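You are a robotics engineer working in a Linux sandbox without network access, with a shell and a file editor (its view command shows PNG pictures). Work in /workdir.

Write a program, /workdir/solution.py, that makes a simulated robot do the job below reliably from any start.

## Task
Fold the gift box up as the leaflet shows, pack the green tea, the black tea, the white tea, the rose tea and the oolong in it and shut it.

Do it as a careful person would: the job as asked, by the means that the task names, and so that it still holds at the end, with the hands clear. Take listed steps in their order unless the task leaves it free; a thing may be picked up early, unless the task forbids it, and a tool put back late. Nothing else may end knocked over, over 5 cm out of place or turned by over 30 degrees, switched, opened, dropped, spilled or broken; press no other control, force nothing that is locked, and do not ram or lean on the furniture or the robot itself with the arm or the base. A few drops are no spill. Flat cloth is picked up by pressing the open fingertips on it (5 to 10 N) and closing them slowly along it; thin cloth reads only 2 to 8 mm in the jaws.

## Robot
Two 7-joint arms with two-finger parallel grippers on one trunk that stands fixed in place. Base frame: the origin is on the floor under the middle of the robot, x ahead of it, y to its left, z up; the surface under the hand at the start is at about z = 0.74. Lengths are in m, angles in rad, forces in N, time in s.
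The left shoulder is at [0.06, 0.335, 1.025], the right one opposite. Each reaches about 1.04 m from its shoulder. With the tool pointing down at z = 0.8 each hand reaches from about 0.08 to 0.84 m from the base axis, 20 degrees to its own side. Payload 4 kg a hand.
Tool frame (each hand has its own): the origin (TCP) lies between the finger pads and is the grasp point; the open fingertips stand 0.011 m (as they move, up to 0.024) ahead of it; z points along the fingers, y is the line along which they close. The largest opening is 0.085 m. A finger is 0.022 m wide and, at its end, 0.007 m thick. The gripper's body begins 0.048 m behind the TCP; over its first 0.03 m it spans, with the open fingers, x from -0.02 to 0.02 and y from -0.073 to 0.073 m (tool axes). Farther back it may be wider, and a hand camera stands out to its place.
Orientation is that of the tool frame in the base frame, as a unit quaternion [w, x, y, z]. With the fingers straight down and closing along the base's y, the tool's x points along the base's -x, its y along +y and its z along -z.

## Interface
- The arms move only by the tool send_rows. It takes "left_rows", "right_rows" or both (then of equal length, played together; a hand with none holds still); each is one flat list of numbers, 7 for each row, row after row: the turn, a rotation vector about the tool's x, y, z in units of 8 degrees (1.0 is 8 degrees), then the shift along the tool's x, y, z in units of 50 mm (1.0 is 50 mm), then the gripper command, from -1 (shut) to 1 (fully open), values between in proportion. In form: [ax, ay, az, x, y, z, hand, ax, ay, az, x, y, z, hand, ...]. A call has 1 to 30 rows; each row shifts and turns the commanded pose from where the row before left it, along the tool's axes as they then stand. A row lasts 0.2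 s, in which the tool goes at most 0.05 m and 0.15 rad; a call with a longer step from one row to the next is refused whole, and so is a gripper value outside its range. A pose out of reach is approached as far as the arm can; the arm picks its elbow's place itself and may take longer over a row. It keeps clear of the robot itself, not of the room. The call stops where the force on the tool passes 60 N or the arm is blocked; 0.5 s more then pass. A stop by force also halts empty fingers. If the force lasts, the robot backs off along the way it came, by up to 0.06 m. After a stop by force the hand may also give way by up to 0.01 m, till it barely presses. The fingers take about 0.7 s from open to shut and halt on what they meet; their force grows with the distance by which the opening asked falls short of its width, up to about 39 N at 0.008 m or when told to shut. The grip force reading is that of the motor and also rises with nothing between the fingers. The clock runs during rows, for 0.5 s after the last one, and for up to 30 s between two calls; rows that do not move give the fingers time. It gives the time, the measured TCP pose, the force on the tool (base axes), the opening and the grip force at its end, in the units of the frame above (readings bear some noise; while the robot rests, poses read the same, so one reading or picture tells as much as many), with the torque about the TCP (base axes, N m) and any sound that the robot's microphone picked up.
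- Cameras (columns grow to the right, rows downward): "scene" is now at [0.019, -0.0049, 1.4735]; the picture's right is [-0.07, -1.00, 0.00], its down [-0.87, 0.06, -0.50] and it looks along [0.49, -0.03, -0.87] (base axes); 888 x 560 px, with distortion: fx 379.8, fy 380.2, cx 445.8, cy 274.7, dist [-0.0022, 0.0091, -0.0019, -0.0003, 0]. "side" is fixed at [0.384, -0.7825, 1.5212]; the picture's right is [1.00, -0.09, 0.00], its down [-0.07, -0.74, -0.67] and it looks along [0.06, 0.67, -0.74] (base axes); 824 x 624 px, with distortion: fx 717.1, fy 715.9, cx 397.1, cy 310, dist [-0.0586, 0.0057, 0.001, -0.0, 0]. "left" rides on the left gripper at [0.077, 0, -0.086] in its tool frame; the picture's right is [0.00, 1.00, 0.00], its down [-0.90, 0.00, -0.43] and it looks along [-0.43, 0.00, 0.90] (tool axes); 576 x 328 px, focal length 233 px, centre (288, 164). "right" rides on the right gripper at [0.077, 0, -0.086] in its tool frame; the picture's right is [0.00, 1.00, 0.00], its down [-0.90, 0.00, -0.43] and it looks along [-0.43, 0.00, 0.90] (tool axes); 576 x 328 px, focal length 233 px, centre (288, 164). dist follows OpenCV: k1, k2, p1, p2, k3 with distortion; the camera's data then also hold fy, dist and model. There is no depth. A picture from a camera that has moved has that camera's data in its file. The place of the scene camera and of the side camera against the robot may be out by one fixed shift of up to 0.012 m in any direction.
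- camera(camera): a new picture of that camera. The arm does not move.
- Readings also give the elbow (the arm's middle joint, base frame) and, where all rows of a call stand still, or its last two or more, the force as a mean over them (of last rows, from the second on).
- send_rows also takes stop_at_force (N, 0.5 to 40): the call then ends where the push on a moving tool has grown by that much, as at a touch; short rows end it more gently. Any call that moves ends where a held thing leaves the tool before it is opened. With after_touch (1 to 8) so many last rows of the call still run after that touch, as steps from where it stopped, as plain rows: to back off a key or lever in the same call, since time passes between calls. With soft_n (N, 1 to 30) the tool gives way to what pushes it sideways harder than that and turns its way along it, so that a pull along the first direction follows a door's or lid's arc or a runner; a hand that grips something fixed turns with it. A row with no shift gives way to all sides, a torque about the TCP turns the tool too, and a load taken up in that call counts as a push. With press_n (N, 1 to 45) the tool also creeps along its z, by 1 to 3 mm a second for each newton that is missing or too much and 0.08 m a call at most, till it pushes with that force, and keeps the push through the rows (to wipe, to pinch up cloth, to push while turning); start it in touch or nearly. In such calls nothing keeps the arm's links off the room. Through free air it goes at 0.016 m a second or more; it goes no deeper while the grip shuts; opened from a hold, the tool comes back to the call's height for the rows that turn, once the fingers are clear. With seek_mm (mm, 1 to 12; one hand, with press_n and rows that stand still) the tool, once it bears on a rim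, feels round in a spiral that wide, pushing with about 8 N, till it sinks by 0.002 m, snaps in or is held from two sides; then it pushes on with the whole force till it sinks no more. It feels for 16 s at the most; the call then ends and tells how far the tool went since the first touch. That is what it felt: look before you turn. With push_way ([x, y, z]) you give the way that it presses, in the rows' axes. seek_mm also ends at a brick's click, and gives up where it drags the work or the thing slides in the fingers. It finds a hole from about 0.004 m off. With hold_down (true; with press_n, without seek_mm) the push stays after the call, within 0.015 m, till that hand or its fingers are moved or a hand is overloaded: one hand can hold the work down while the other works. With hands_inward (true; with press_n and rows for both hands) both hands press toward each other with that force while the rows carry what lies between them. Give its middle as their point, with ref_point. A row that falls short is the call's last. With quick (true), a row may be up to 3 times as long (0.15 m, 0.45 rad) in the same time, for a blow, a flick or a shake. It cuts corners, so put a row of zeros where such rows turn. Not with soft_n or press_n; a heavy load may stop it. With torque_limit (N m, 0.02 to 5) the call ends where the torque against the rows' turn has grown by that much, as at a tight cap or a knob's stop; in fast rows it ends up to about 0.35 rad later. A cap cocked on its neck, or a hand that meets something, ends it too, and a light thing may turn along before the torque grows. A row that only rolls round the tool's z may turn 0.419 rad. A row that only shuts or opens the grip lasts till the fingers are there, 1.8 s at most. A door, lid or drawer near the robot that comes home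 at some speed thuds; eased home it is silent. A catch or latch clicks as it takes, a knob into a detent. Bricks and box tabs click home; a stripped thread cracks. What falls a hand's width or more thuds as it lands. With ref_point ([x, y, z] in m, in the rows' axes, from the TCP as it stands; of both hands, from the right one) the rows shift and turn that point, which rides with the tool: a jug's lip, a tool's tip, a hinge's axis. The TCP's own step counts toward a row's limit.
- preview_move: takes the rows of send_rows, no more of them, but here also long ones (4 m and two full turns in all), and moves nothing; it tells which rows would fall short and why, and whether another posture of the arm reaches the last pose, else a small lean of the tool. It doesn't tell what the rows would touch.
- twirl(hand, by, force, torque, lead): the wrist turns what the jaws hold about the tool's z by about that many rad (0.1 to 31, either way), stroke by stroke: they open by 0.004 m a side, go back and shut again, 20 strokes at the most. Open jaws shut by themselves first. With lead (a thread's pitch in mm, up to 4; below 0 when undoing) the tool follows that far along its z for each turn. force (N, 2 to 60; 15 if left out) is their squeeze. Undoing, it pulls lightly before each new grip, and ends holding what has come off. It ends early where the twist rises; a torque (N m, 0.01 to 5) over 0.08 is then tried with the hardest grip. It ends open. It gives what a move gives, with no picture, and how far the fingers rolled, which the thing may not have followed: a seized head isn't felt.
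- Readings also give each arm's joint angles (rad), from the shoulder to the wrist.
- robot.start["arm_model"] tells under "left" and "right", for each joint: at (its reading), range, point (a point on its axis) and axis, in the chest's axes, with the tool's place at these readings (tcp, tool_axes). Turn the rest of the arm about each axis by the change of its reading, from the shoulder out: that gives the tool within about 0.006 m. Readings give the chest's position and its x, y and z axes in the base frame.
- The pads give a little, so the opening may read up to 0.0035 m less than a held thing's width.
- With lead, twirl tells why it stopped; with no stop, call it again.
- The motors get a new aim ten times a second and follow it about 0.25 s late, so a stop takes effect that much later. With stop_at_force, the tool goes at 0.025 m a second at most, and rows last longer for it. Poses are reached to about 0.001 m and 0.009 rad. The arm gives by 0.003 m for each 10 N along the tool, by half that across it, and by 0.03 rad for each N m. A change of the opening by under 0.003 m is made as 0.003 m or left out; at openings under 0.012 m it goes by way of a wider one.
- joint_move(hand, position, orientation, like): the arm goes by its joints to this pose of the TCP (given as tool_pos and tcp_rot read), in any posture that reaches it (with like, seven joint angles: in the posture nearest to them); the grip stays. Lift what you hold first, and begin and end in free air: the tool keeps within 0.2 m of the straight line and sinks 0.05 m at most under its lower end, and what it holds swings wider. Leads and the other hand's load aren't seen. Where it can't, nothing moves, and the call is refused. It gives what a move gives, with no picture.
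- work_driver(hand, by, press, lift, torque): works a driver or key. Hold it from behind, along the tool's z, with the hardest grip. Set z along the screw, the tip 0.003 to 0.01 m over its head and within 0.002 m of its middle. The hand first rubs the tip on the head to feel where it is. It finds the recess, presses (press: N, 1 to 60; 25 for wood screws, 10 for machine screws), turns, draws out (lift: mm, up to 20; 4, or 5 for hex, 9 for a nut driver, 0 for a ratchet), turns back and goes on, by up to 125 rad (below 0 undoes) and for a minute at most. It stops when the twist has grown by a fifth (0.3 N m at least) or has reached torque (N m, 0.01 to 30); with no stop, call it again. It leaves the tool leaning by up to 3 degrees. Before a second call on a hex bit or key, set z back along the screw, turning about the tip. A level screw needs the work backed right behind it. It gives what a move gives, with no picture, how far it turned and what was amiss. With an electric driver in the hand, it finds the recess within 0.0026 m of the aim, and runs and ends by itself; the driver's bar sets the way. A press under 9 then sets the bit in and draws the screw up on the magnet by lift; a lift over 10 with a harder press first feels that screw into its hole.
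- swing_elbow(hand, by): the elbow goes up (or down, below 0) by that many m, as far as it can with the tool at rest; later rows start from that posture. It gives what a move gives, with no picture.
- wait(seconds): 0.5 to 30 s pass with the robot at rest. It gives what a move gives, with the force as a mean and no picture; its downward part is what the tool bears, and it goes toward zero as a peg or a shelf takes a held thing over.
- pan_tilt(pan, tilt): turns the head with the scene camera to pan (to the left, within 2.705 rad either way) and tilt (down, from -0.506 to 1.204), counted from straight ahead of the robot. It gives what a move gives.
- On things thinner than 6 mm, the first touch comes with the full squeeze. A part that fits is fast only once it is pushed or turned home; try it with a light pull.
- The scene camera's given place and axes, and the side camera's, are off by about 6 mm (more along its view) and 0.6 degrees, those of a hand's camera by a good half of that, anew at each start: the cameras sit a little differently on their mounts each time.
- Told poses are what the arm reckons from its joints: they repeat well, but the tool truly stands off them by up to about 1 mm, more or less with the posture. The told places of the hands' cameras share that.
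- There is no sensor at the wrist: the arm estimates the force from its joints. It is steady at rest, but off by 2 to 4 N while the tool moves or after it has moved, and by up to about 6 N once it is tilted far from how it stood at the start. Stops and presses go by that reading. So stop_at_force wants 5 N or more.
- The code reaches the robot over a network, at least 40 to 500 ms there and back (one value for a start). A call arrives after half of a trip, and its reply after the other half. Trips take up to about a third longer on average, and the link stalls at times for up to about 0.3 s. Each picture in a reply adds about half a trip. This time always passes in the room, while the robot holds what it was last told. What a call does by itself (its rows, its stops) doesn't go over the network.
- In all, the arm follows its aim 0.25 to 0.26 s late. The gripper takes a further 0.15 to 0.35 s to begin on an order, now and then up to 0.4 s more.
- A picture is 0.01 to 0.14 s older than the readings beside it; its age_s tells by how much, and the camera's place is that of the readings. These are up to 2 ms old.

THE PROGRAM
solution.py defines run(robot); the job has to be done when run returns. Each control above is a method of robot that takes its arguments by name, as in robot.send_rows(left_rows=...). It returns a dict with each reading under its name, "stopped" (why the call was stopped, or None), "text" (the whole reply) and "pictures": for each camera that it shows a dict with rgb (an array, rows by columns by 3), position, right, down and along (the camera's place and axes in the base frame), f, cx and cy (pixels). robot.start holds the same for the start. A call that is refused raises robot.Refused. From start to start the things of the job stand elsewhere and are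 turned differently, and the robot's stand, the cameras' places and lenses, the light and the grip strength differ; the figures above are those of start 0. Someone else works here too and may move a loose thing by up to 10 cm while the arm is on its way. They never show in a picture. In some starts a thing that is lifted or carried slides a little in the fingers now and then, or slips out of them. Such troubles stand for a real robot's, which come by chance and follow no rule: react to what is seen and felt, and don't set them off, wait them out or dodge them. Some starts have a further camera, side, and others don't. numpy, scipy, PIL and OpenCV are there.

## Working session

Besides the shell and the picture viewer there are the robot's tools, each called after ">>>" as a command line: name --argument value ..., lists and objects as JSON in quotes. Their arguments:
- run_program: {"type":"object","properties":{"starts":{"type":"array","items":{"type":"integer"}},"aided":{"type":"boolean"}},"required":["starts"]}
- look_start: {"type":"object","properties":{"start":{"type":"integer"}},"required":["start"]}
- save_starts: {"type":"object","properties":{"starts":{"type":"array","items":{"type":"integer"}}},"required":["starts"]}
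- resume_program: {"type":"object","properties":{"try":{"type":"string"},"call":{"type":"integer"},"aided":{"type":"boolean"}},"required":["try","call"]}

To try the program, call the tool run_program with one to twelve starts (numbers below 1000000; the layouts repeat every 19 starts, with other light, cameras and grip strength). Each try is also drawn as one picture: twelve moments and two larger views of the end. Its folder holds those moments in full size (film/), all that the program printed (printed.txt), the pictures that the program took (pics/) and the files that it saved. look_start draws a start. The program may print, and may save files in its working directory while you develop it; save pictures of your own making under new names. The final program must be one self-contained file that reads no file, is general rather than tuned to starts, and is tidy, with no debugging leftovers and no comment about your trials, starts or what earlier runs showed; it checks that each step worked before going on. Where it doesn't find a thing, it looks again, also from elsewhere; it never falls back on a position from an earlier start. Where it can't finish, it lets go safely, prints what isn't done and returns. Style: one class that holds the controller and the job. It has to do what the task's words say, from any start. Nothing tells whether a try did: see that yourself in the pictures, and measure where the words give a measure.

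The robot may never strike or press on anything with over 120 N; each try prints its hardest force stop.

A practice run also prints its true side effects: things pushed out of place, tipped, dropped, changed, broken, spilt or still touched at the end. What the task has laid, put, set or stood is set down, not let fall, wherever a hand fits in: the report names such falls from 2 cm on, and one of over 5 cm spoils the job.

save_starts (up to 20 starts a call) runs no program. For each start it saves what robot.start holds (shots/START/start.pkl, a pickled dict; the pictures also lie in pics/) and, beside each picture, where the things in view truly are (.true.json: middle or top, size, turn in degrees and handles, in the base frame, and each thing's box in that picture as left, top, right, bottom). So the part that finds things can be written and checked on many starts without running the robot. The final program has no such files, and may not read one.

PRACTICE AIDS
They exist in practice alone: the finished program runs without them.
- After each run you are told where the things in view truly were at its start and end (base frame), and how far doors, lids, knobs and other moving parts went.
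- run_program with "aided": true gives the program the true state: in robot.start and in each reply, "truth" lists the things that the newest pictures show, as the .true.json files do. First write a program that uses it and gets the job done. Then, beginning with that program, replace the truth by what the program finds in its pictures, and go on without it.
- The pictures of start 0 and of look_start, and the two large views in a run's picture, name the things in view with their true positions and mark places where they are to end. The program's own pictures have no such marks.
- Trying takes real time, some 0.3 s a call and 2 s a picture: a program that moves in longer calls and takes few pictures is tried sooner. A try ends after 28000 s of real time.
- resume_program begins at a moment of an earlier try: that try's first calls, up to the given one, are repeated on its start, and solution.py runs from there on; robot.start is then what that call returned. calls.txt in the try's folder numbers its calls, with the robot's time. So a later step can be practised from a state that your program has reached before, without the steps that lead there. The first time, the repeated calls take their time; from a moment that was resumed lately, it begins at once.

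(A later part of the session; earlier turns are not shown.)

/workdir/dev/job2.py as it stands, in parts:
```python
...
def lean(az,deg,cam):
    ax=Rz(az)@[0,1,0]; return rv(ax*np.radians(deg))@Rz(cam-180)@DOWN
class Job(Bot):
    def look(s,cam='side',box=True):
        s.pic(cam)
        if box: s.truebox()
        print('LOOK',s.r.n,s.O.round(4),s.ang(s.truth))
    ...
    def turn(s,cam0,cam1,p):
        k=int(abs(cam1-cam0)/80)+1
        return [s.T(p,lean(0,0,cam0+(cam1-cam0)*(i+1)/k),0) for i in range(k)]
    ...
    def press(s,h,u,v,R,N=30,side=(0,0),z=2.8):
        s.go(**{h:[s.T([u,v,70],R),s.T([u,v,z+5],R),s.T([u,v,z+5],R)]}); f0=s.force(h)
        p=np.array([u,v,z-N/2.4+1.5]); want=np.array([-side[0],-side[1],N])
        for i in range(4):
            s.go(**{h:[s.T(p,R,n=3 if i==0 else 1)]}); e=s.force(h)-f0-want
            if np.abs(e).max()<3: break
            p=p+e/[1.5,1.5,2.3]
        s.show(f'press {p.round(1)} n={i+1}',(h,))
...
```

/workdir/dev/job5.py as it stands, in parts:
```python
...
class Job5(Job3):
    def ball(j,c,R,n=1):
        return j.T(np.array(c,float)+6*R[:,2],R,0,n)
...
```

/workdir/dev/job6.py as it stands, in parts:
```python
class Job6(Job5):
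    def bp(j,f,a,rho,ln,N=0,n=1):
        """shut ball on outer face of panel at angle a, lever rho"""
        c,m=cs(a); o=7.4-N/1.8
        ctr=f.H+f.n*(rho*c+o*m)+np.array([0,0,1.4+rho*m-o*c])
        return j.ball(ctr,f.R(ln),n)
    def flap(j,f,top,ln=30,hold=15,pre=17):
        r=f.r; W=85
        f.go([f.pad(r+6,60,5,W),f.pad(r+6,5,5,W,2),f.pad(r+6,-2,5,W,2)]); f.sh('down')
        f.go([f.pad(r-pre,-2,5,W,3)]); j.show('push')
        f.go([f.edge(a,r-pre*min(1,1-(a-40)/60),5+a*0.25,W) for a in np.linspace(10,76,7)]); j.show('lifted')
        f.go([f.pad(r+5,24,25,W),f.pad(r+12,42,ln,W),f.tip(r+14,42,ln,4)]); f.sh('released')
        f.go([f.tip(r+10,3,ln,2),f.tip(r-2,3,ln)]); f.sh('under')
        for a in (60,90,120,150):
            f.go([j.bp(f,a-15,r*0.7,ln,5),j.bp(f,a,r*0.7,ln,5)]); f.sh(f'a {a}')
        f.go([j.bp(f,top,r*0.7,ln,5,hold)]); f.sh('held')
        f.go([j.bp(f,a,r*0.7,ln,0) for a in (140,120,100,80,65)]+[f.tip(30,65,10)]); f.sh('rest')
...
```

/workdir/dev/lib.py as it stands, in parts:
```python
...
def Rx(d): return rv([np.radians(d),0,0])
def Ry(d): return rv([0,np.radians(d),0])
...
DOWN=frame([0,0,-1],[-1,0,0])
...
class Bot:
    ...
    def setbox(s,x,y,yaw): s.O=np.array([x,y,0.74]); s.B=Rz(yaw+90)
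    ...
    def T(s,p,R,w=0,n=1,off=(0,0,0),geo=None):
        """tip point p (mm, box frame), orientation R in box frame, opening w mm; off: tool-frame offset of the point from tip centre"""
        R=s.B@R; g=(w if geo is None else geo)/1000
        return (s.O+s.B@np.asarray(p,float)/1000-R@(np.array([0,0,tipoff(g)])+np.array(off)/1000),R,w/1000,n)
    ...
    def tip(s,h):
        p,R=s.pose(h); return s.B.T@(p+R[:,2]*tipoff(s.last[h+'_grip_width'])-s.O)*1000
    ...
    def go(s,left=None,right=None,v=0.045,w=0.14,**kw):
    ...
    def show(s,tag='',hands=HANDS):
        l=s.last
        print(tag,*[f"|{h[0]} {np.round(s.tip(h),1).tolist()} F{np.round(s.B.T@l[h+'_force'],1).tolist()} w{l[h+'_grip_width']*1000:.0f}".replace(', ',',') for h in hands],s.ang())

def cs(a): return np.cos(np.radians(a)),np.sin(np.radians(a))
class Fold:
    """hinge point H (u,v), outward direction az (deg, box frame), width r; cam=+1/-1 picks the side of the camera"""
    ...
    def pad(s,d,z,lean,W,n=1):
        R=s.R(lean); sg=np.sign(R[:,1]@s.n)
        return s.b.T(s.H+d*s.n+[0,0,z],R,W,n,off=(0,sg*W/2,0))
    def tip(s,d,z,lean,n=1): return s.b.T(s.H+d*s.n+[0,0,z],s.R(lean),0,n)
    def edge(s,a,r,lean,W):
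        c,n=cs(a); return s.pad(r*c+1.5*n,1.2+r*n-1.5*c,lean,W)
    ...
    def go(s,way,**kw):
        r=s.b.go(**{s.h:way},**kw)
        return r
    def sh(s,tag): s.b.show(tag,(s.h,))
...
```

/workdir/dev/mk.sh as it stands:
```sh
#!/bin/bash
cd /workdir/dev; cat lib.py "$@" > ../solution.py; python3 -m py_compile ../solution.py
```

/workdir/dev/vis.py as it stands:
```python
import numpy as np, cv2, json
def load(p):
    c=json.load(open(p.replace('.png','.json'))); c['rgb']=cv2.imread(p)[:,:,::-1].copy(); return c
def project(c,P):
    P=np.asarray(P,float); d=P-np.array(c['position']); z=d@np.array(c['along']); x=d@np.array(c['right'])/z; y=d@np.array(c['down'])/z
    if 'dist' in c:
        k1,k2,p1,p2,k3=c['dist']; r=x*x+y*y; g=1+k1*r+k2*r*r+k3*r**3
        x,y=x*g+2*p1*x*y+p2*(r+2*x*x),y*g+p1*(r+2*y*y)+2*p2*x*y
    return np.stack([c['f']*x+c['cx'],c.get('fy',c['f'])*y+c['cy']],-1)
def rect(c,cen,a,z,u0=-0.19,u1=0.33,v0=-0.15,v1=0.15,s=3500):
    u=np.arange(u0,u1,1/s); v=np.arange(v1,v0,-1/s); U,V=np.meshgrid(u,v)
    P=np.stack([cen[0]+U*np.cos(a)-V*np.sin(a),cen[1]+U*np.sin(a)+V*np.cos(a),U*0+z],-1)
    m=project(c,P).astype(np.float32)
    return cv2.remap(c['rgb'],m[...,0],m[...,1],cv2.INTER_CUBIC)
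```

View /tmp/m.png

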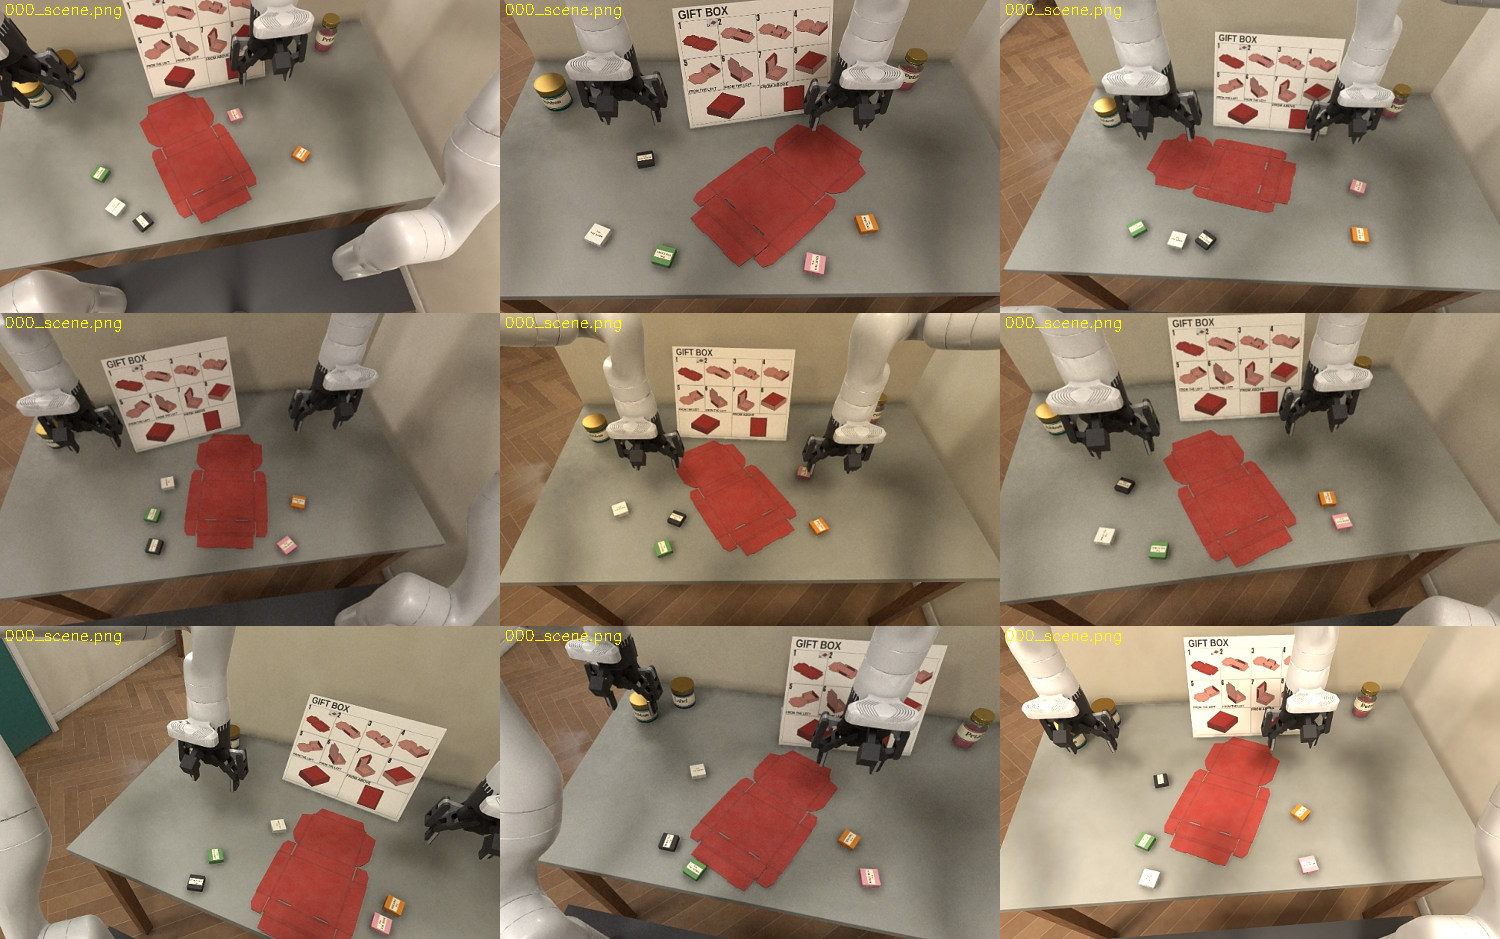

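```bash
cd /workdir; cat > dev/top.py <<'E'
import sys; sys.path.insert(0,'/workdir/dev')
from vis import *
ims=[]
for i in range(19):
    c=load(f'/workdir/shots/{i}/pics/000_scene.png')
    x=np.arange(1.0,0.12,-0.003); y=np.arange(0.56,-0.56,-0.003); Y,X=np.meshgrid(y,x)
    m=project(c,np.stack([X,Y,X*0+0.74],-1)).astype(np.float32)
    im=cv2.remap(c['rgb'],m[...,0],m[...,1],cv2.INTER_LINEAR)[:,:,::-1].copy()
    for xx in (0.2,0.3,0.7,0.8):
        r=int((1.0-xx)/0.003); im[r,::3]=(255,255,0)
    im[::3,int(0.56/0.003)]=(255,255,0)
    cv2.putText(im,str(i),(4,20),0,0.7,(0,255,255),2); ims.append(im)
ims.append(ims[0]*0)
cv2.imwrite('/tmp/m.png',np.vstack([np.hstack(ims[k:k+5]) for k in range(0,20,5)]))
E
python3 dev/top.py
```

```text
(no output)
```

View /tmp/m.png

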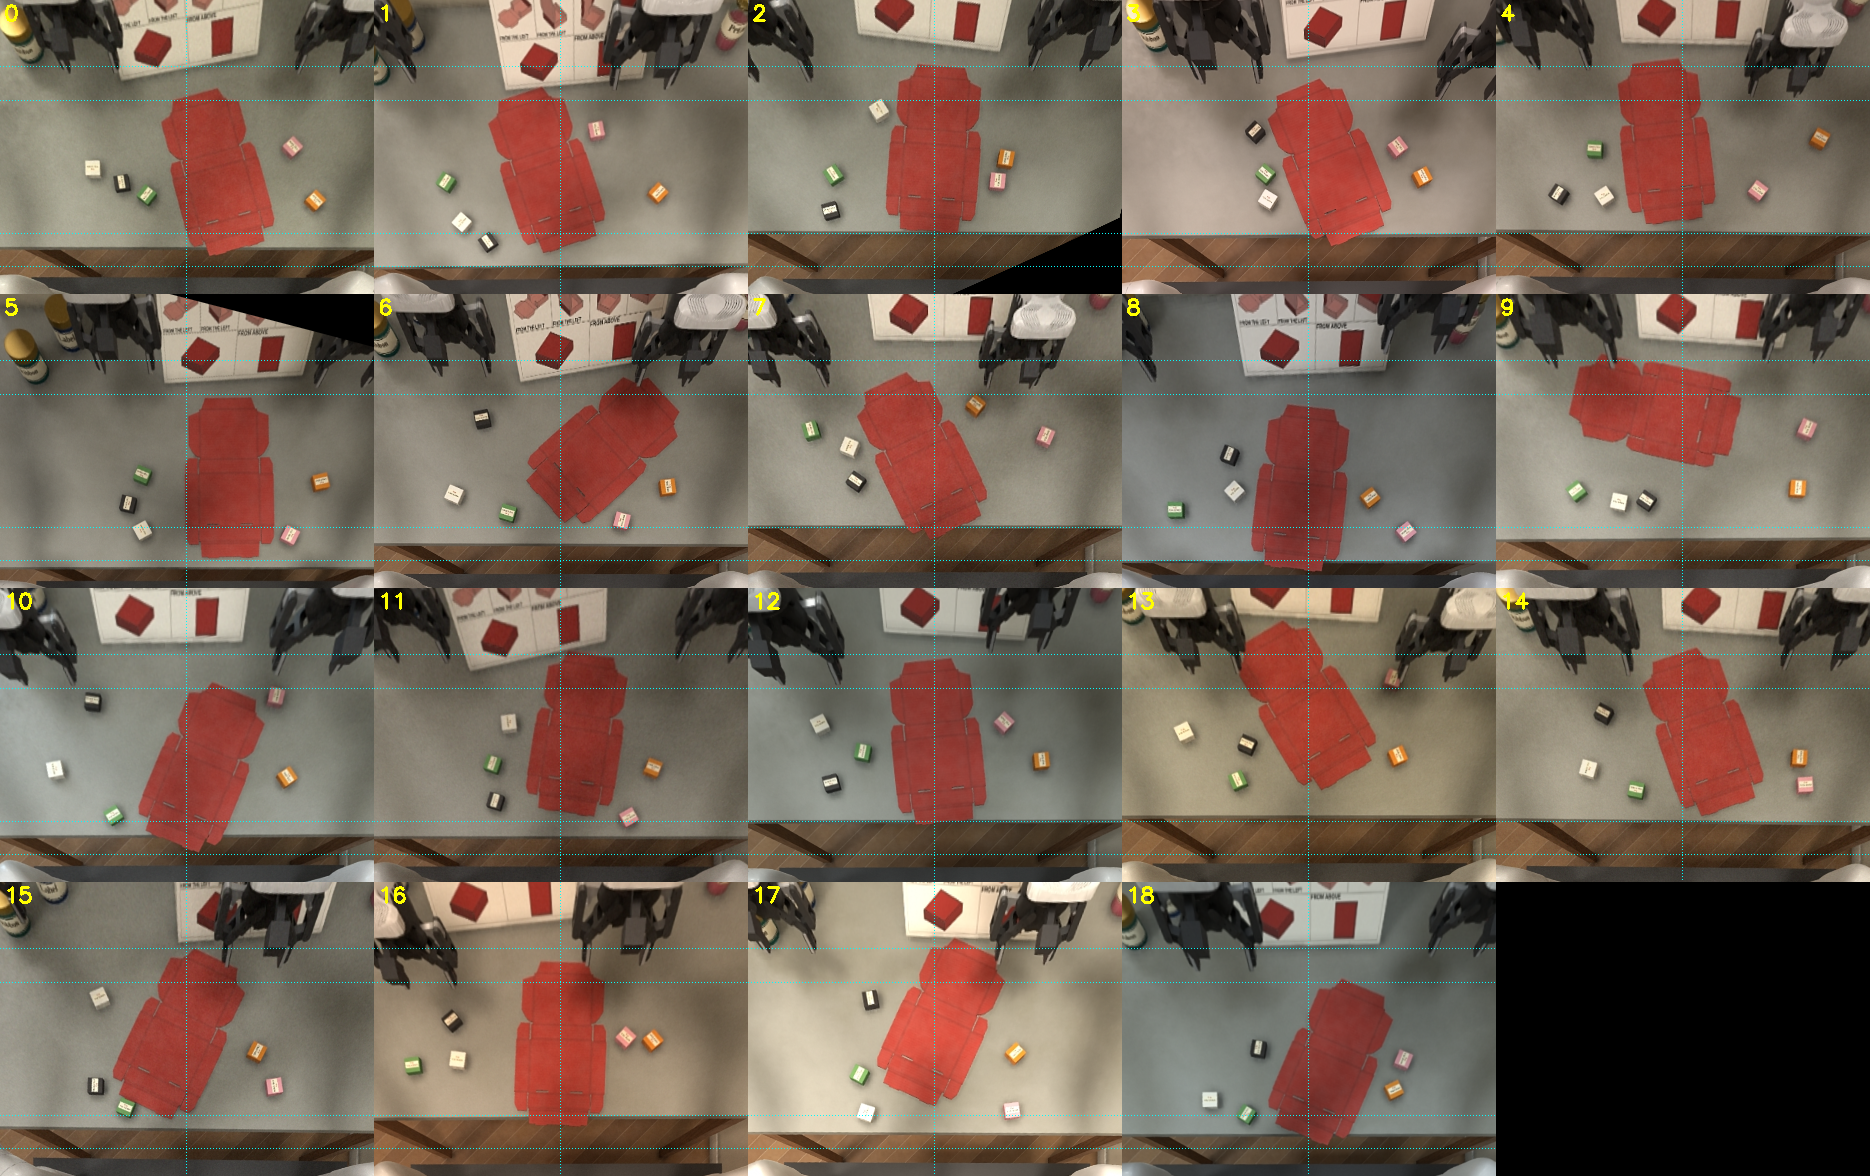

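```bash
cd /workdir
cat >> dev/job6.py <<'E'
class Job7(Job6):
    def drag(j,x,y,yaw):
        R=lean(0,0,90)
        j.go(right=[j.T([-78,0,70],R,40),j.T([-78,0,25],R,40),j.T([-78,0,25],R,5,5)]); j.show('gripped')
        j.setbox(x,y,yaw-90)
        j.go(right=[j.T([-78,0,25],R,5,4)],v=0.02); j.show('dragged')
        j.go(right=[j.T([-78,0,25],R,40,4),j.T([-78,0,80],R,40),j.T([100,-170,130],R,0)]); j.look()
    def lidflap(j,top=172):
        RH=lean(180,25,180)
        j.press('left',160,0,RH,42,(7,0))
        f=Fold(j,'right',(278,0),0,33,cam=1); r=f.r; W=85; pre=17
        f.go([f.pad(r+6,-0+70,5,W),f.pad(r+6,5,5,W,2),f.pad(r+6,-2,5,W,2)]); f.sh('down')
        f.go([f.pad(r-pre,-2,5,W,3)]); j.show('push')
        f.go([f.edge(a,r-pre*min(1,1-(a-40)/90),5,W) for a in np.linspace(10,76,7)]); j.show('lifted')
        f.go([f.edge(a,r-6,5,W) for a in (90,105,120)]); j.show('lifted')
        f.go([f.pad(15,24,5,W),f.pad(32,24,5,W),f.pad(32,50,5,W),f.tip(32,50,5,4)]); f.sh('released')
        f.go([j.bp(f,40,28,5,0,2)]); f.sh('behind')
        for a in (90,120,150):
            f.go([j.bp(f,a-15,26,5,5),j.bp(f,a,25,5,5)]); f.sh(f'a {a}')
        f.go([j.bp(f,top,24,5,7,18)]); f.sh('held')
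        f.go([j.bp(f,a,25,5,0) for a in (150,130,110,90,75)]+[f.tip(20,65,5)]); f.sh('rest')
        j.go(left=[j.T([160,0,90],RH),j.T([100,220,130],DOWN)],right=[j.T([290,0,100],f.R(0)),j.T([200,-170,130],f.R(0))])
        j.look(); j.look('scene')
def run(robot):
    j=Job7(robot); j.look()
    j.go(right=j.turn(180,90,[0,-170,130])); j.drag(0.37,-0.04,0); j.lidflap()
E
dev/mk.sh job2.py job3.py job5.py job6.py
```

```text
(no output)
```

>>> resume_program --try "050_start12" --call 166 --aided true

```text
start 12: the program ran to its end; ended at 310 s after 25 calls; force stops 0; side effects: none; picture: runs/053_start12/film.png
truly, at the start (base frame, m): gift box middle [0.471, -0.014, 0.741], turned -84.0 degrees; green tea middle [0.501, 0.21, 0.748], turned 168.0 degrees; gift box inside top [0.473, -0.014, 0.743], turned -84.0 degrees; black tea middle [0.411, 0.303, 0.748], turned -75.0 degrees; white tea middle [0.583, 0.335, 0.748], turned 116.0 degrees; rose tea middle [0.588, -0.208, 0.748], turned -134.0 degrees; oolong middle [0.475, -0.318, 0.748], turned -174.0 degrees; gift box right side middle [0.482, -0.126, 0.741], turned to 0.0 degrees (shut 90.0, open 0.0); gift box right back ear middle [0.584, -0.116, 0.741], turned to 0.0 degrees (shut 90.0, open 0.0); gift box right front ear middle [0.378, -0.137, 0.741], turned to -0.0 degrees (shut 90.0, open 0.0); gift box back wall middle [0.574, -0.004, 0.741], turned to -0.0 degrees (shut 90.0, open 0.0); gift box right lid wing middle [0.685, -0.097, 0.741], turned to 0.0 degrees (shut 90.0, open 0.0); gift box front wall middle [0.368, -0.024, 0.741], turned to -0.0 degrees (shut 90.0, open 0.0); gift box left side middle [0.46, 0.099, 0.741], turned to 0.0 degrees (shut 90.0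, open 0.0); gift box wall top middle [0.344, -0.027, 0.741], turned to -0.0 degrees (shut 90.0, open 0.0); gift box lid middle [0.671, 0.006, 0.741], turned to 0.0 degrees (shut 90.0, open 0.0)
truly, at the end (base frame, m): gift box middle [0.368, -0.037, 0.742], turned -90.0 degrees; green tea middle [0.501, 0.21, 0.748], turned 168.0 degrees; gift box inside top [0.369, -0.037, 0.743], turned -90.0 degrees; black tea middle [0.411, 0.303, 0.748], turned -75.0 degrees; white tea middle [0.583, 0.335, 0.748], turned 116.0 degrees; rose tea middle [0.588, -0.208, 0.748], turned -134.0 degrees; oolong middle [0.475, -0.318, 0.748], turned -174.0 degrees; gift box right lid wing middle [0.571, -0.127, 0.758], turned to 85.7 degrees (shut 90.0, open 0.0); gift box left back ear middle [0.446, 0.03, 0.763], turned to 91.5 degrees (shut 90.0, open 0.0); gift box left side middle [0.368, 0.055, 0.763], turned to 89.1 degrees (shut 90.0, open 0.0); gift box right back ear middle [0.444, -0.105, 0.763], turned to 92.0 degrees (shut 90.0, open 0.0); gift box left lid wing middle [0.573, 0.049, 0.758], turned to 88.4 degrees (shut 90.0, open 0.0); gift box lid middle [0.569, -0.038, 0.741], turned to 0.0 degrees (shut 90.0, open 0.0); gift box lid flap middle [0.644, -0.039, 0.759], turned to 94.3 degrees (shut 90.0, open 0.0); gift box back wall middle [0.471, -0.038, 0.742], turned to -0.1 degrees (shut 90.0, open 0.0); gift box right side middle [0.367, -0.129, 0.763], turned to 89.1 degrees (shut 90.0, open 0.0)
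truly, parts that move: gift box right side turns from 90 (shut) to 0 (open) degrees: 0 at the start, 0 to 89.2 on the way, 89.1 at the end; gift box right back ear turns from 90 (shut) to 0 (open) degrees: 0 at the start, 0 to 92 on the way, 92 at the end; gift box right front ear turns from 90 (shut) to 0 (open) degrees: -0 at the start, -0 to -0 on the way, -0 at the end; gift box back wall turns from 90 (shut) to 0 (open) degrees: -0 at the start, -0.5 to -0 on the way, -0.1 at the end; gift box right lid wing turns from 90 (shut) to 0 (open) degrees: 0 at the start, 0 to 85.7 on the way, 85.7 at the end; gift box front wall turns from 90 (shut) to 0 (open) degrees: -0 at the start, -0 to 89.4 on the way, 89.3 at the end; gift box left side turns from 90 (shut) to 0 (open) degrees: 0 at the start, 0 to 89.1 on the way, 89.1 at the end; gift box wall top turns from 90 (shut) to 0 (open) degrees: -0 at the start, -0 to 89.5 on the way, 88.4 at the end
LOOK 1 [ 0.448 -0.011  0.74 ] box[0,0,2]-82 rlw=86 llw=88 rbe=92 lbe=92 ls=89 rs=89
gripped |l [151.6,220.1,129.3] F[1.6,-0.9,-0.8] w0 |r [-78.3,0.1,25.4] F[0.1,-1.6,-0.1] w10 box[0,0,3]-82 wt=90 fw=89 ls=89 rs=89 lbe=92 rbe=92 llw=88
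dragged |l [197.5,268.1,129.3] F[1.7,-0.7,-0.7] w0 |r [-78.0,0.1,26.3] F[1.0,-0.6,-0.4] w10 box[0,0,4]-90 wt=89 fw=89 ls=89 rs=89 lbe=92 rbe=92 bw=-0 llw=88
LOOK 6 [ 0.37 -0.04  0.74] box[0,0,1]-90 rbe=92 rs=89 rlw=86 llw=88 lbe=92 wt=88 iw=91
press [158.6   8.8 -22.7] n=4 |l [160.2,-0.5,6.4] F[-5.6,1.0,41.9] w0 box[0,-1,2]-90 lbe=92 rbe=92 llw=88 rlw=86 ls=89 rs=89
down |r [273.7,0.0,4.4] F[-0.5,-0.5,3.4] w85 box[0,-1,2]-90 lbe=92 rbe=92 llw=88 rlw=86 ls=89 rs=89
push |l [158.6,-0.9,6.2] F[-9.6,3.0,44.6] w0 |r [267.0,-3.0,9.2] F[26.5,4.2,1.4] w86 box[-2,1,2]-91 lf=10 lbe=92 rbe=92 llw=88 rlw=86 ls=89 rs=89
lifted |l [158.4,-0.9,6.2] F[-9.0,2.1,44.2] w0 |r [249.8,-3.3,33.7] F[10.8,-2.2,6.8] w86 box[-2,1,2]-91 lf=61 lbe=92 rbe=92 llw=88 rlw=86 ls=89 rs=89
lifted |l [158.4,-0.9,6.2] F[-8.7,2.0,44.1] w0 |r [225.1,-1.7,32.3] F[4.5,-0.7,3.5] w85 box[-2,1,2]-91 lf=109 llw=88 rlw=86 lbe=92 rbe=92 ls=89 rs=89
released |r [309.9,-0.7,51.2] F[0.2,-1.8,0.5] w0 box[-2,1,2]-91 lf=53 lbe=92 rbe=92 llw=88 rlw=86 ls=89 rs=89
behind |r [310.5,-2.0,17.2] F[9.4,-0.6,9.2] w0 box[-2,1,2]-91 lf=36 lbe=92 rbe=92 llw=88 rlw=86 ls=89 rs=89
a 90 |r [286.1,-1.6,30.4] F[5.5,-2.6,11.2] w0 box[-2,1,2]-91 lf=84 lbe=92 rbe=92 llw=88 rlw=86 ls=89 rs=89
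a 120 |r [270.6,-1.1,27.4] F[1.0,-1.4,9.2] w0 box[-2,1,2]-91 lf=115 lbe=92 rbe=92 llw=88 rlw=86 ls=89 rs=89
a 150 |r [259.6,-0.7,16.0] F[1.1,-0.8,4.4] w0 box[-2,1,2]-91 lf=148 lbe=92 rbe=92 llw=88 rlw=86 ls=89 rs=89
held |r [255.4,-0.3,6.1] F[2.0,-1.9,4.8] w0 box[-2,1,2]-91 lf=172 lbe=92 rbe=92 llw=88 rlw=86 ls=89 rs=89
rest |r [297.9,-0.4,63.7] F[1.3,-0.7,-0.5] w0 box[-2,1,2]-91 lf=94 lbe=92 rbe=92 llw=88 rlw=86 ls=89 rs=89
LOOK 24 [ 0.368 -0.037  0.74 ] box[0,0,2]-90 rlw=86 lbe=92 ls=89 rbe=92 llw=88 lf=94 rs=89
LOOK 25 [ 0.368 -0.037  0.74 ] box[0,0,2]-90 rlw=86 lbe=92 ls=89 rbe=92 llw=88 lf=94 rs=89
```

```bash
cd /workdir
tail -4 runs/053*/calls.txt; cat > dev/job8.py <<'E'
def lidpt(D,E,s,o=0):
    """(u,z) of the point s along the lid from E, o off its outer face"""
    c,n=cs(D); p=np.array([81.5+43*c,1.4+43*n]); c,n=cs(D+E)
    return p+s*np.array([c,n])+(1.4+o)*np.array([n,-c])
class Job8(Job7):
    def raise_(j,top=60):
        j.RH=Rx(-30)@DOWN
        j.press('left',-30,45,j.RH,20)
        R=lean(0,0,90); p0=np.array([277,0,12.]); D=np.array([81.5,0,1.4])
        j.go(right=[j.T([277,0,70],R,30),j.T(p0,R,30),j.T(p0,R,0,5)]); j.show('grip')
        j.go(right=[j.T(D+Ry(-a)@(p0-D),Ry(-a)@R,0) for a in np.linspace(0,top,9)[1:]]); j.show('raised')
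        a=top*0.6
        j.go(right=[j.T(D+Ry(-x)@(p0-D),Ry(-x)@R,0) for x in (top*0.8,a)]+[j.T(D+Ry(-a)@(p0-D),Ry(-a)@R,40,4),j.T(D+Ry(-a)@(p0-D+[0,0,40]),Ry(-a)@R,40),j.T([285,0,170],R,0)]); j.show('released')
        j.look()
    def pushpt(j,D,E,R,s=148,n=1,N=0):
        q=lidpt(D,E,s,6-N/2); return j.ball([q[0],0,q[1]],R,n)
    def shank(j,D,R,gap=0,n=1):
        q=lidpt(D,0,155); return j.T([q[0]+7+gap,0,q[1]-16],R,0,n)
    def backwall(j):
        R=lean(0,0,90)
        j.go(right=[j.shank(25,R,12)]); j.show('behind',('right',))
        for D in (45,60,75,90,100,108):
            j.go(right=[j.shank(D-7,R),j.shank(D,R)]); j.show(f'D {D}',('right',))
        j.go(right=[j.shank(108,R,n=15)]); j.show('held',('right',))
        j.go(right=[j.shank(D,R) for D in (95,80,65,50,40)]); j.show('rest',('right',)); j.look()
def run(robot):
    j=Job8(robot); j.look(); j.raise_(); j.backwall()
    j.go(left=[j.T([-30,45,80],j.RH),j.T([0,220,130],DOWN)]); j.look()
E
dev/mk.sh job2.py job3.py job5.py job6.py job8.py
```

```text
188 307.0 s send_rows
189 310.1 s send_rows
190 310.2 s camera
191 310.3 s camera
```

>>> resume_program --try "053_start12" --call 189 --aided true

```text
start 12: the program ran to its end; ended at 342 s after 20 calls; force stops 1, the hardest at 72 N; side effects: none; picture: runs/054_start12/film.png
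truly, at the start (base frame, m): gift box middle [0.471, -0.014, 0.741], turned -84.0 degrees; green tea middle [0.501, 0.21, 0.748], turned 168.0 degrees; gift box inside top [0.473, -0.014, 0.743], turned -84.0 degrees; black tea middle [0.411, 0.303, 0.748], turned -75.0 degrees; white tea middle [0.583, 0.335, 0.748], turned 116.0 degrees; rose tea middle [0.588, -0.208, 0.748], turned -134.0 degrees; oolong middle [0.475, -0.318, 0.748], turned -174.0 degrees; gift box right side middle [0.482, -0.126, 0.741], turned to 0.0 degrees (shut 90.0, open 0.0); gift box right back ear middle [0.584, -0.116, 0.741], turned to 0.0 degrees (shut 90.0, open 0.0); gift box right front ear middle [0.378, -0.137, 0.741], turned to -0.0 degrees (shut 90.0, open 0.0); gift box back wall middle [0.574, -0.004, 0.741], turned to -0.0 degrees (shut 90.0, open 0.0); gift box right lid wing middle [0.685, -0.097, 0.741], turned to 0.0 degrees (shut 90.0, open 0.0); gift box front wall middle [0.368, -0.024, 0.741], turned to -0.0 degrees (shut 90.0, open 0.0); gift box left side middle [0.46, 0.099, 0.741], turned to 0.0 degrees (shut 90.0, open 0.0); gift box wall top middle [0.344, -0.027, 0.741], turned to -0.0 degrees (shut 90.0, open 0.0); gift box lid middle [0.671, 0.006, 0.741], turned to 0.0 degrees (shut 90.0, open 0.0)
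truly, at the end (base frame, m): gift box middle [0.365, -0.035, 0.741], turned -91.0 degrees; green tea middle [0.501, 0.21, 0.748], turned 168.0 degrees; gift box inside top [0.366, -0.035, 0.743], turned -91.0 degrees; black tea middle [0.411, 0.303, 0.748], turned -75.0 degrees; white tea middle [0.583, 0.335, 0.748], turned 116.0 degrees; rose tea middle [0.588, -0.208, 0.748], turned -134.0 degrees; oolong middle [0.475, -0.318, 0.748], turned -174.0 degrees; gift box lid flap middle [0.631, -0.042, 0.805], turned to 94.4 degrees (shut 90.0, open 0.0); gift box lid middle [0.562, -0.04, 0.77], turned to -1.0 degrees (shut 90.0, open 0.0); gift box left lid wing middle [0.563, 0.047, 0.787], turned to 88.4 degrees (shut 90.0, open 0.0); gift box right lid wing middle [0.559, -0.128, 0.787], turned to 85.7 degrees (shut 90.0, open 0.0); gift box left side middle [0.367, 0.055, 0.763], turned to 91.7 degrees (shut 90.0, open 0.0); gift box back wall middle [0.467, -0.038, 0.747], turned to 14.6 degrees (shut 90.0, open 0.0); gift box left back ear middle [0.444, 0.029, 0.762], turned to 91.5 degrees (shut 90.0, open 0.0); gift box right back ear middle [0.441, -0.105, 0.763], turned to 92.0 degrees (shut 90.0, open 0.0); gift box wall top middle [0.286, -0.034, 0.785], turned to 88.4 degrees (shut 90.0, open 0.0)
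truly, parts that move: gift box right side turns from 90 (shut) to 0 (open) degrees: 0 at the start, 0 to 89.2 on the way, 89.1 at the end; gift box right back ear turns from 90 (shut) to 0 (open) degrees: 0 at the start, 0 to 92 on the way, 92 at the end; gift box right front ear turns from 90 (shut) to 0 (open) degrees: -0 at the start, -0 to -0 on the way, -0 at the end; gift box back wall turns from 90 (shut) to 0 (open) degrees: -0 at the start, -0.5 to 14.7 on the way, 14.6 at the end; gift box right lid wing turns from 90 (shut) to 0 (open) degrees: 0 at the start, 0 to 85.7 on the way, 85.7 at the end; gift box front wall turns from 90 (shut) to 0 (open) degrees: -0 at the start, -0 to 89.4 on the way, 89.3 at the end; gift box left side turns from 90 (shut) to 0 (open) degrees: 0 at the start, 0 to 91.8 on the way, 91.7 at the end; gift box wall top turns from 90 (shut) to 0 (open) degrees: -0 at the start, -0 to 89.5 on the way, 88.4 at the end
LOOK 1 [ 0.368 -0.037  0.74 ] box[0,0,2]-90 rlw=86 lbe=92 ls=89 rbe=92 llw=88 lf=94 rs=89
  STOP stopped in row 8 (left hand): the force on the tool passed its limit at 72 N (the readings are from after the stop); the commanded pose is now the mea
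press [-32.7  44.7   9.4] n=2 |l [-28.9,43.2,17.8] F[2.3,-2.3,21.8] w0 box[0,0,3]-90 ls=92 iw=91 wt=88 fw=89 lbe=92 rs=89 rlw=86 rbe=92
grip |l [-29.4,43.5,18.0] F[2.0,-2.5,22.4] w0 |r [277.0,0.4,11.3] F[2.1,-0.2,1.1] w3 box[-1,0,3]-91 lf=90 ls=92 iw=91 wt=88 fw=89 lbe=92 llw=88 rlw=86
raised |l [-29.6,43.1,18.1] F[1.6,-3.9,22.2] w0 |r [170.1,-0.1,176.0] F[3.4,1.7,2.0] w3 box[-2,0,2]-91 lf=87 ls=92 iw=91 wt=88 fw=89 l=12 lbe=92 llw=88 rlw=86
released |l [-29.9,43.6,18.1] F[1.2,-2.5,22.7] w0 |r [284.3,0.3,169.8] F[1.3,-1.2,-1.0] w0 box[-2,0,2]-91 ls=92 iw=91 wt=88 fw=89 lbe=92 lf=89 bw=13 rs=89 rbe=92
LOOK 8 [ 0.366 -0.037  0.74 ] box[0,0,2]-91 ls=92 iw=91 wt=88 fw=89 lbe=92 lf=89 bw=13 rs=89 rbe=92
behind |r [280.5,0.2,68.2] F[1.2,-1.8,0.3] w0 box[0,0,2]-91 lf=91 ls=92 iw=91 wt=88 fw=89 l=-1 lbe=92 llw=88 rlw=86
D 45 |r [229.7,0.5,123.7] F[0.9,-1.8,0.9] w0 box[0,0,2]-91 ls=92 iw=91 wt=88 fw=89 lf=94 lbe=92 l=-1 llw=88 rlw=86
D 60 |r [188.2,0.1,155.8] F[1.7,-0.5,-0.1] w0 box[0,0,2]-91 ls=92 iw=91 wt=88 fw=89 lbe=92 lf=94 bw=15 l=-1 rs=89
D 75 |r [141.5,0.4,175.6] F[2.8,-0.8,-1.4] w0 box[0,0,2]-91 ls=92 iw=91 wt=88 fw=89 lbe=92 bw=15 rs=89 rbe=92 l=-1
D 90 |r [90.0,0.8,182.8] F[1.9,-1.4,-0.2] w0 box[0,0,2]-91 ls=92 iw=91 wt=88 fw=89 lbe=92 bw=15 rs=89 rbe=92 l=-1
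D 100 |r [55.3,0.5,179.4] F[0.8,-0.1,1.3] w0 box[-1,0,2]-91 ls=92 iw=91 wt=88 fw=89 lbe=92 bw=15 rs=89 rbe=92 l=-1
D 108 |r [28.5,0.7,173.3] F[0.5,-1.5,1.2] w0 box[-1,0,2]-91 ls=92 iw=91 wt=88 fw=89 lbe=92 bw=15 rs=89 rbe=92 llw=88
held |r [28.8,0.6,173.3] F[0.5,-1.6,1.3] w0 box[-1,0,1]-91 ls=92 iw=91 wt=88 fw=89 lbe=92 bw=15 rs=89 rbe=92 llw=88
rest |r [241.8,-0.2,111.3] F[-0.4,-0.2,0.0] w0 box[-1,0,1]-91 ls=92 iw=91 lf=94 wt=88 fw=89 lbe=92 l=-1 llw=88 rlw=86
LOOK 18 [ 0.365 -0.037  0.74 ] box[0,0,1]-91 ls=92 iw=91 lf=94 wt=88 fw=89 lbe=92 l=-1 llw=88 rlw=86
LOOK 20 [ 0.365 -0.035  0.74 ] box[0,0,1]-91 lf=94 l=-1 llw=88 rlw=86 ls=92 bw=15 lbe=92 rbe=92 wt=88
```

```bash
cd /workdir
python3 - <<'E'
s=open('dev/job8.py').read()
s=s.replace("j.RH=Rx(-30)@DOWN","j.RH=Rx(-25)@DOWN").replace("'left',-30,45,","'left',-30,12,").replace("[-30,45,80]","[-30,12,80]").replace("top=60","top=70")
s=s.replace("j.go(right=[j.T(D+Ry(-a)@(p0-D),Ry(-a)@R,0) for a in np.linspace(0,top,9)[1:]]); j.show('raised')",
"p0=p0+[2.5,0,0]\n        j.go(right=[j.T(D+Ry(-a)@(p0-D),Ry(-a)@R,0) for a in np.linspace(0,top,10)[1:]]+[(None,None,None,10)]); j.show('raised'); j.look(box=False)")
s=s.replace("j.shank(25,R,12)]","j.shank(25,R,30),j.shank(10,R,12),j.shank(15,R),j.shank(22,R),j.shank(30,R)]").replace("q[1]-16]","q[1]-22]")
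s=s.replace("(95,80,65,50,40)","(95,80,65,50,40,30)")
open('dev/job8.py','w').write(s)
E
dev/mk.sh job2.py job3.py job5.py job6.py job8.py
```

```text
(no output)
```

>>> resume_program --try "053_start12" --call 189 --aided true

```text
start 12: the program ran to its end; ended at 321 s after 6 calls; force stops 0; side effects: gb box is still touched; gb box flap is still touched; picture: runs/055_start12/film.png
truly, at the start (base frame, m): gift box middle [0.471, -0.014, 0.741], turned -84.0 degrees; green tea middle [0.501, 0.21, 0.748], turned 168.0 degrees; gift box inside top [0.473, -0.014, 0.743], turned -84.0 degrees; black tea middle [0.411, 0.303, 0.748], turned -75.0 degrees; white tea middle [0.583, 0.335, 0.748], turned 116.0 degrees; rose tea middle [0.588, -0.208, 0.748], turned -134.0 degrees; oolong middle [0.475, -0.318, 0.748], turned -174.0 degrees; gift box right side middle [0.482, -0.126, 0.741], turned to 0.0 degrees (shut 90.0, open 0.0); gift box right back ear middle [0.584, -0.116, 0.741], turned to 0.0 degrees (shut 90.0, open 0.0); gift box right front ear middle [0.378, -0.137, 0.741], turned to -0.0 degrees (shut 90.0, open 0.0); gift box back wall middle [0.574, -0.004, 0.741], turned to -0.0 degrees (shut 90.0, open 0.0); gift box right lid wing middle [0.685, -0.097, 0.741], turned to 0.0 degrees (shut 90.0, open 0.0); gift box front wall middle [0.368, -0.024, 0.741], turned to -0.0 degrees (shut 90.0, open 0.0); gift box left side middle [0.46, 0.099, 0.741], turned to 0.0 degrees (shut 90.0, open 0.0); gift box wall top middle [0.344, -0.027, 0.741], turned to -0.0 degrees (shut 90.0, open 0.0); gift box lid middle [0.671, 0.006, 0.741], turned to 0.0 degrees (shut 90.0, open 0.0)
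truly, at the end (base frame, m): gift box middle [0.369, -0.037, 0.742], turned -90.0 degrees; green tea middle [0.501, 0.21, 0.748], turned 168.0 degrees; gift box inside top [0.37, -0.037, 0.743], turned -90.0 degrees; black tea middle [0.411, 0.303, 0.748], turned -75.0 degrees; white tea middle [0.583, 0.335, 0.748], turned 116.0 degrees; rose tea middle [0.588, -0.208, 0.748], turned -134.0 degrees; oolong middle [0.475, -0.318, 0.748], turned -174.0 degrees; gift box lid flap middle [0.504, -0.038, 0.932], turned to 86.7 degrees (shut 90.0, open 0.0); gift box inner wall middle [0.294, -0.037, 0.763], turned to 90.7 degrees (shut 90.0, open 0.0); gift box front wall middle [0.287, -0.037, 0.763], turned to 89.3 degrees (shut 90.0, open 0.0); gift box wall top middle [0.29, -0.037, 0.784], turned to 88.4 degrees (shut 90.0, open 0.0); gift box left side middle [0.369, 0.054, 0.764], turned to 89.1 degrees (shut 90.0, open 0.0); gift box lid middle [0.496, -0.038, 0.853], turned to 10.5 degrees (shut 90.0, open 0.0); gift box left lid wing middle [0.482, 0.049, 0.861], turned to 88.4 degrees (shut 90.0, open 0.0); gift box left back ear middle [0.447, 0.029, 0.764], turned to 91.5 degrees (shut 90.0, open 0.0); gift box right side middle [0.368, -0.129, 0.764], turned to 89.1 degrees (shut 90.0, open 0.0)
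truly, parts that move: gift box right side turns from 90 (shut) to 0 (open) degrees: 0 at the start, 0 to 89.1 on the way, 89.1 at the end; gift box right back ear turns from 90 (shut) to 0 (open) degrees: 0 at the start, 0 to 92 on the way, 92 at the end; gift box right front ear turns from 90 (shut) to 0 (open) degrees: -0 at the start, -0 to -0 on the way, -0 at the end; gift box back wall turns from 90 (shut) to 0 (open) degrees: -0 at the start, -0.1 to -0 on the way, -0 at the end; gift box right lid wing turns from 90 (shut) to 0 (open) degrees: 0 at the start, 0 to 85.7 on the way, 85.7 at the end; gift box front wall turns from 90 (shut) to 0 (open) degrees: -0 at the start, -0 to 89.3 on the way, 89.3 at the end; gift box left side turns from 90 (shut) to 0 (open) degrees: 0 at the start, 0 to 89.1 on the way, 89.1 at the end; gift box wall top turns from 90 (shut) to 0 (open) degrees: -0 at the start, -0 to 88.4 on the way, 88.4 at the end
LOOK 1 [ 0.368 -0.037  0.74 ] box[0,0,2]-90 rlw=86 lbe=92 ls=89 rbe=92 llw=88 lf=94 rs=89
press [-32.2  12.3  -6.2] n=2 |l [-29.8,10.9,2.4] F[0.5,0.7,19.1] w0 box[0,0,1]-90 iw=91 fw=89 wt=88 ls=89 lbe=92 rs=89 rbe=92 rlw=86
grip |l [-29.9,10.8,2.4] F[0.2,0.5,19.3] w0 |r [277.5,-0.9,12.3] F[2.8,-0.5,1.3] w3 box[0,0,1]-90 lf=90 iw=91 fw=89 wt=88 ls=89 llw=88 lbe=92 rs=89
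  REACH ['right hand out of reach, approached as far as the arm can: row 9 (row 9: the arm would meet the other arm; short by 0.006 m and 0.035 rad)']
```

```bash
cd /workdir; cat >> dev/job8.py <<'E'
class Job9(Job8):
    def holdfront(j):
        j.RH=lean(90,40,270); a=-j.RH[:,2]; p=np.array([-78,48,27.])
        j.go(left=j.turn(180,270,[-30,220,130])+[j.T(p+a*70,j.RH,30),j.T(p,j.RH,30),j.T(p,j.RH,5,4)]); j.show('holding')
    def letfront(j):
        a=-j.RH[:,2]; p=np.array([-78,48,27.])
        j.go(left=[j.T(p,j.RH,20,4),j.T(p+a*110,j.RH,20)]); j.show('let go')
    def raise_(j,top=57):
        R=lean(0,0,90); p0=np.array([277,0,12.]); D=np.array([81.5,0,1.4])
        j.go(right=[j.T([277,0,70],R,30),j.T(p0,R,30),j.T(p0,R,0,5)]); j.show('grip')
        p0=p0+[2.5,0,0]
        j.go(right=[j.T(D+Ry(-a)@(p0-D),Ry(-a)@R,0) for a in np.linspace(0,top,9)[1:]]+[(None,None,None,10)]); j.show('raised'); j.look(box=False)
        a=top*0.5
        j.go(right=[j.T(D+Ry(-x)@(p0-D),Ry(-x)@R,0) for x in (top*0.83,top*0.66,a)]+[j.T(D+Ry(-a)@(p0-D),Ry(-a)@R,40,4),j.T(D+Ry(-a)@(p0-D+[0,0,40]),Ry(-a)@R,40),j.T([285,0,170],R,0)]); j.show('released')
        j.look()
    def close(j):
        R=lean(0,0,90)
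        j.go(right=[j.shank(D,R) for D in (40,50,60,70,80,90)]); j.show('up',('right',))
        for E in (15,30,45,55,62):
            j.go(right=[j.pushpt(90,E-7,R,138),j.pushpt(90,E,R,138)]); j.show(f'E {E}',('right',))
        j.look(box=False); j.letfront()
        for E in (68,73,77,81,85,88,91,95):
            j.go(right=[j.pushpt(90,E,R,138)]); j.show(f'E {E}',('right',))
        j.look(box=False)
        j.go(right=[j.pushpt(90,80,R,138,3),j.T([-50,0,130],R)]); j.show('off'); j.look('right'); j.look('left')
def run(robot):
    j=Job9(robot); j.look(); j.holdfront(); j.raise_(); j.backwall(); j.close()
E
dev/mk.sh job2.py job3.py job5.py job6.py job8.py
```

```text
(no output)
```

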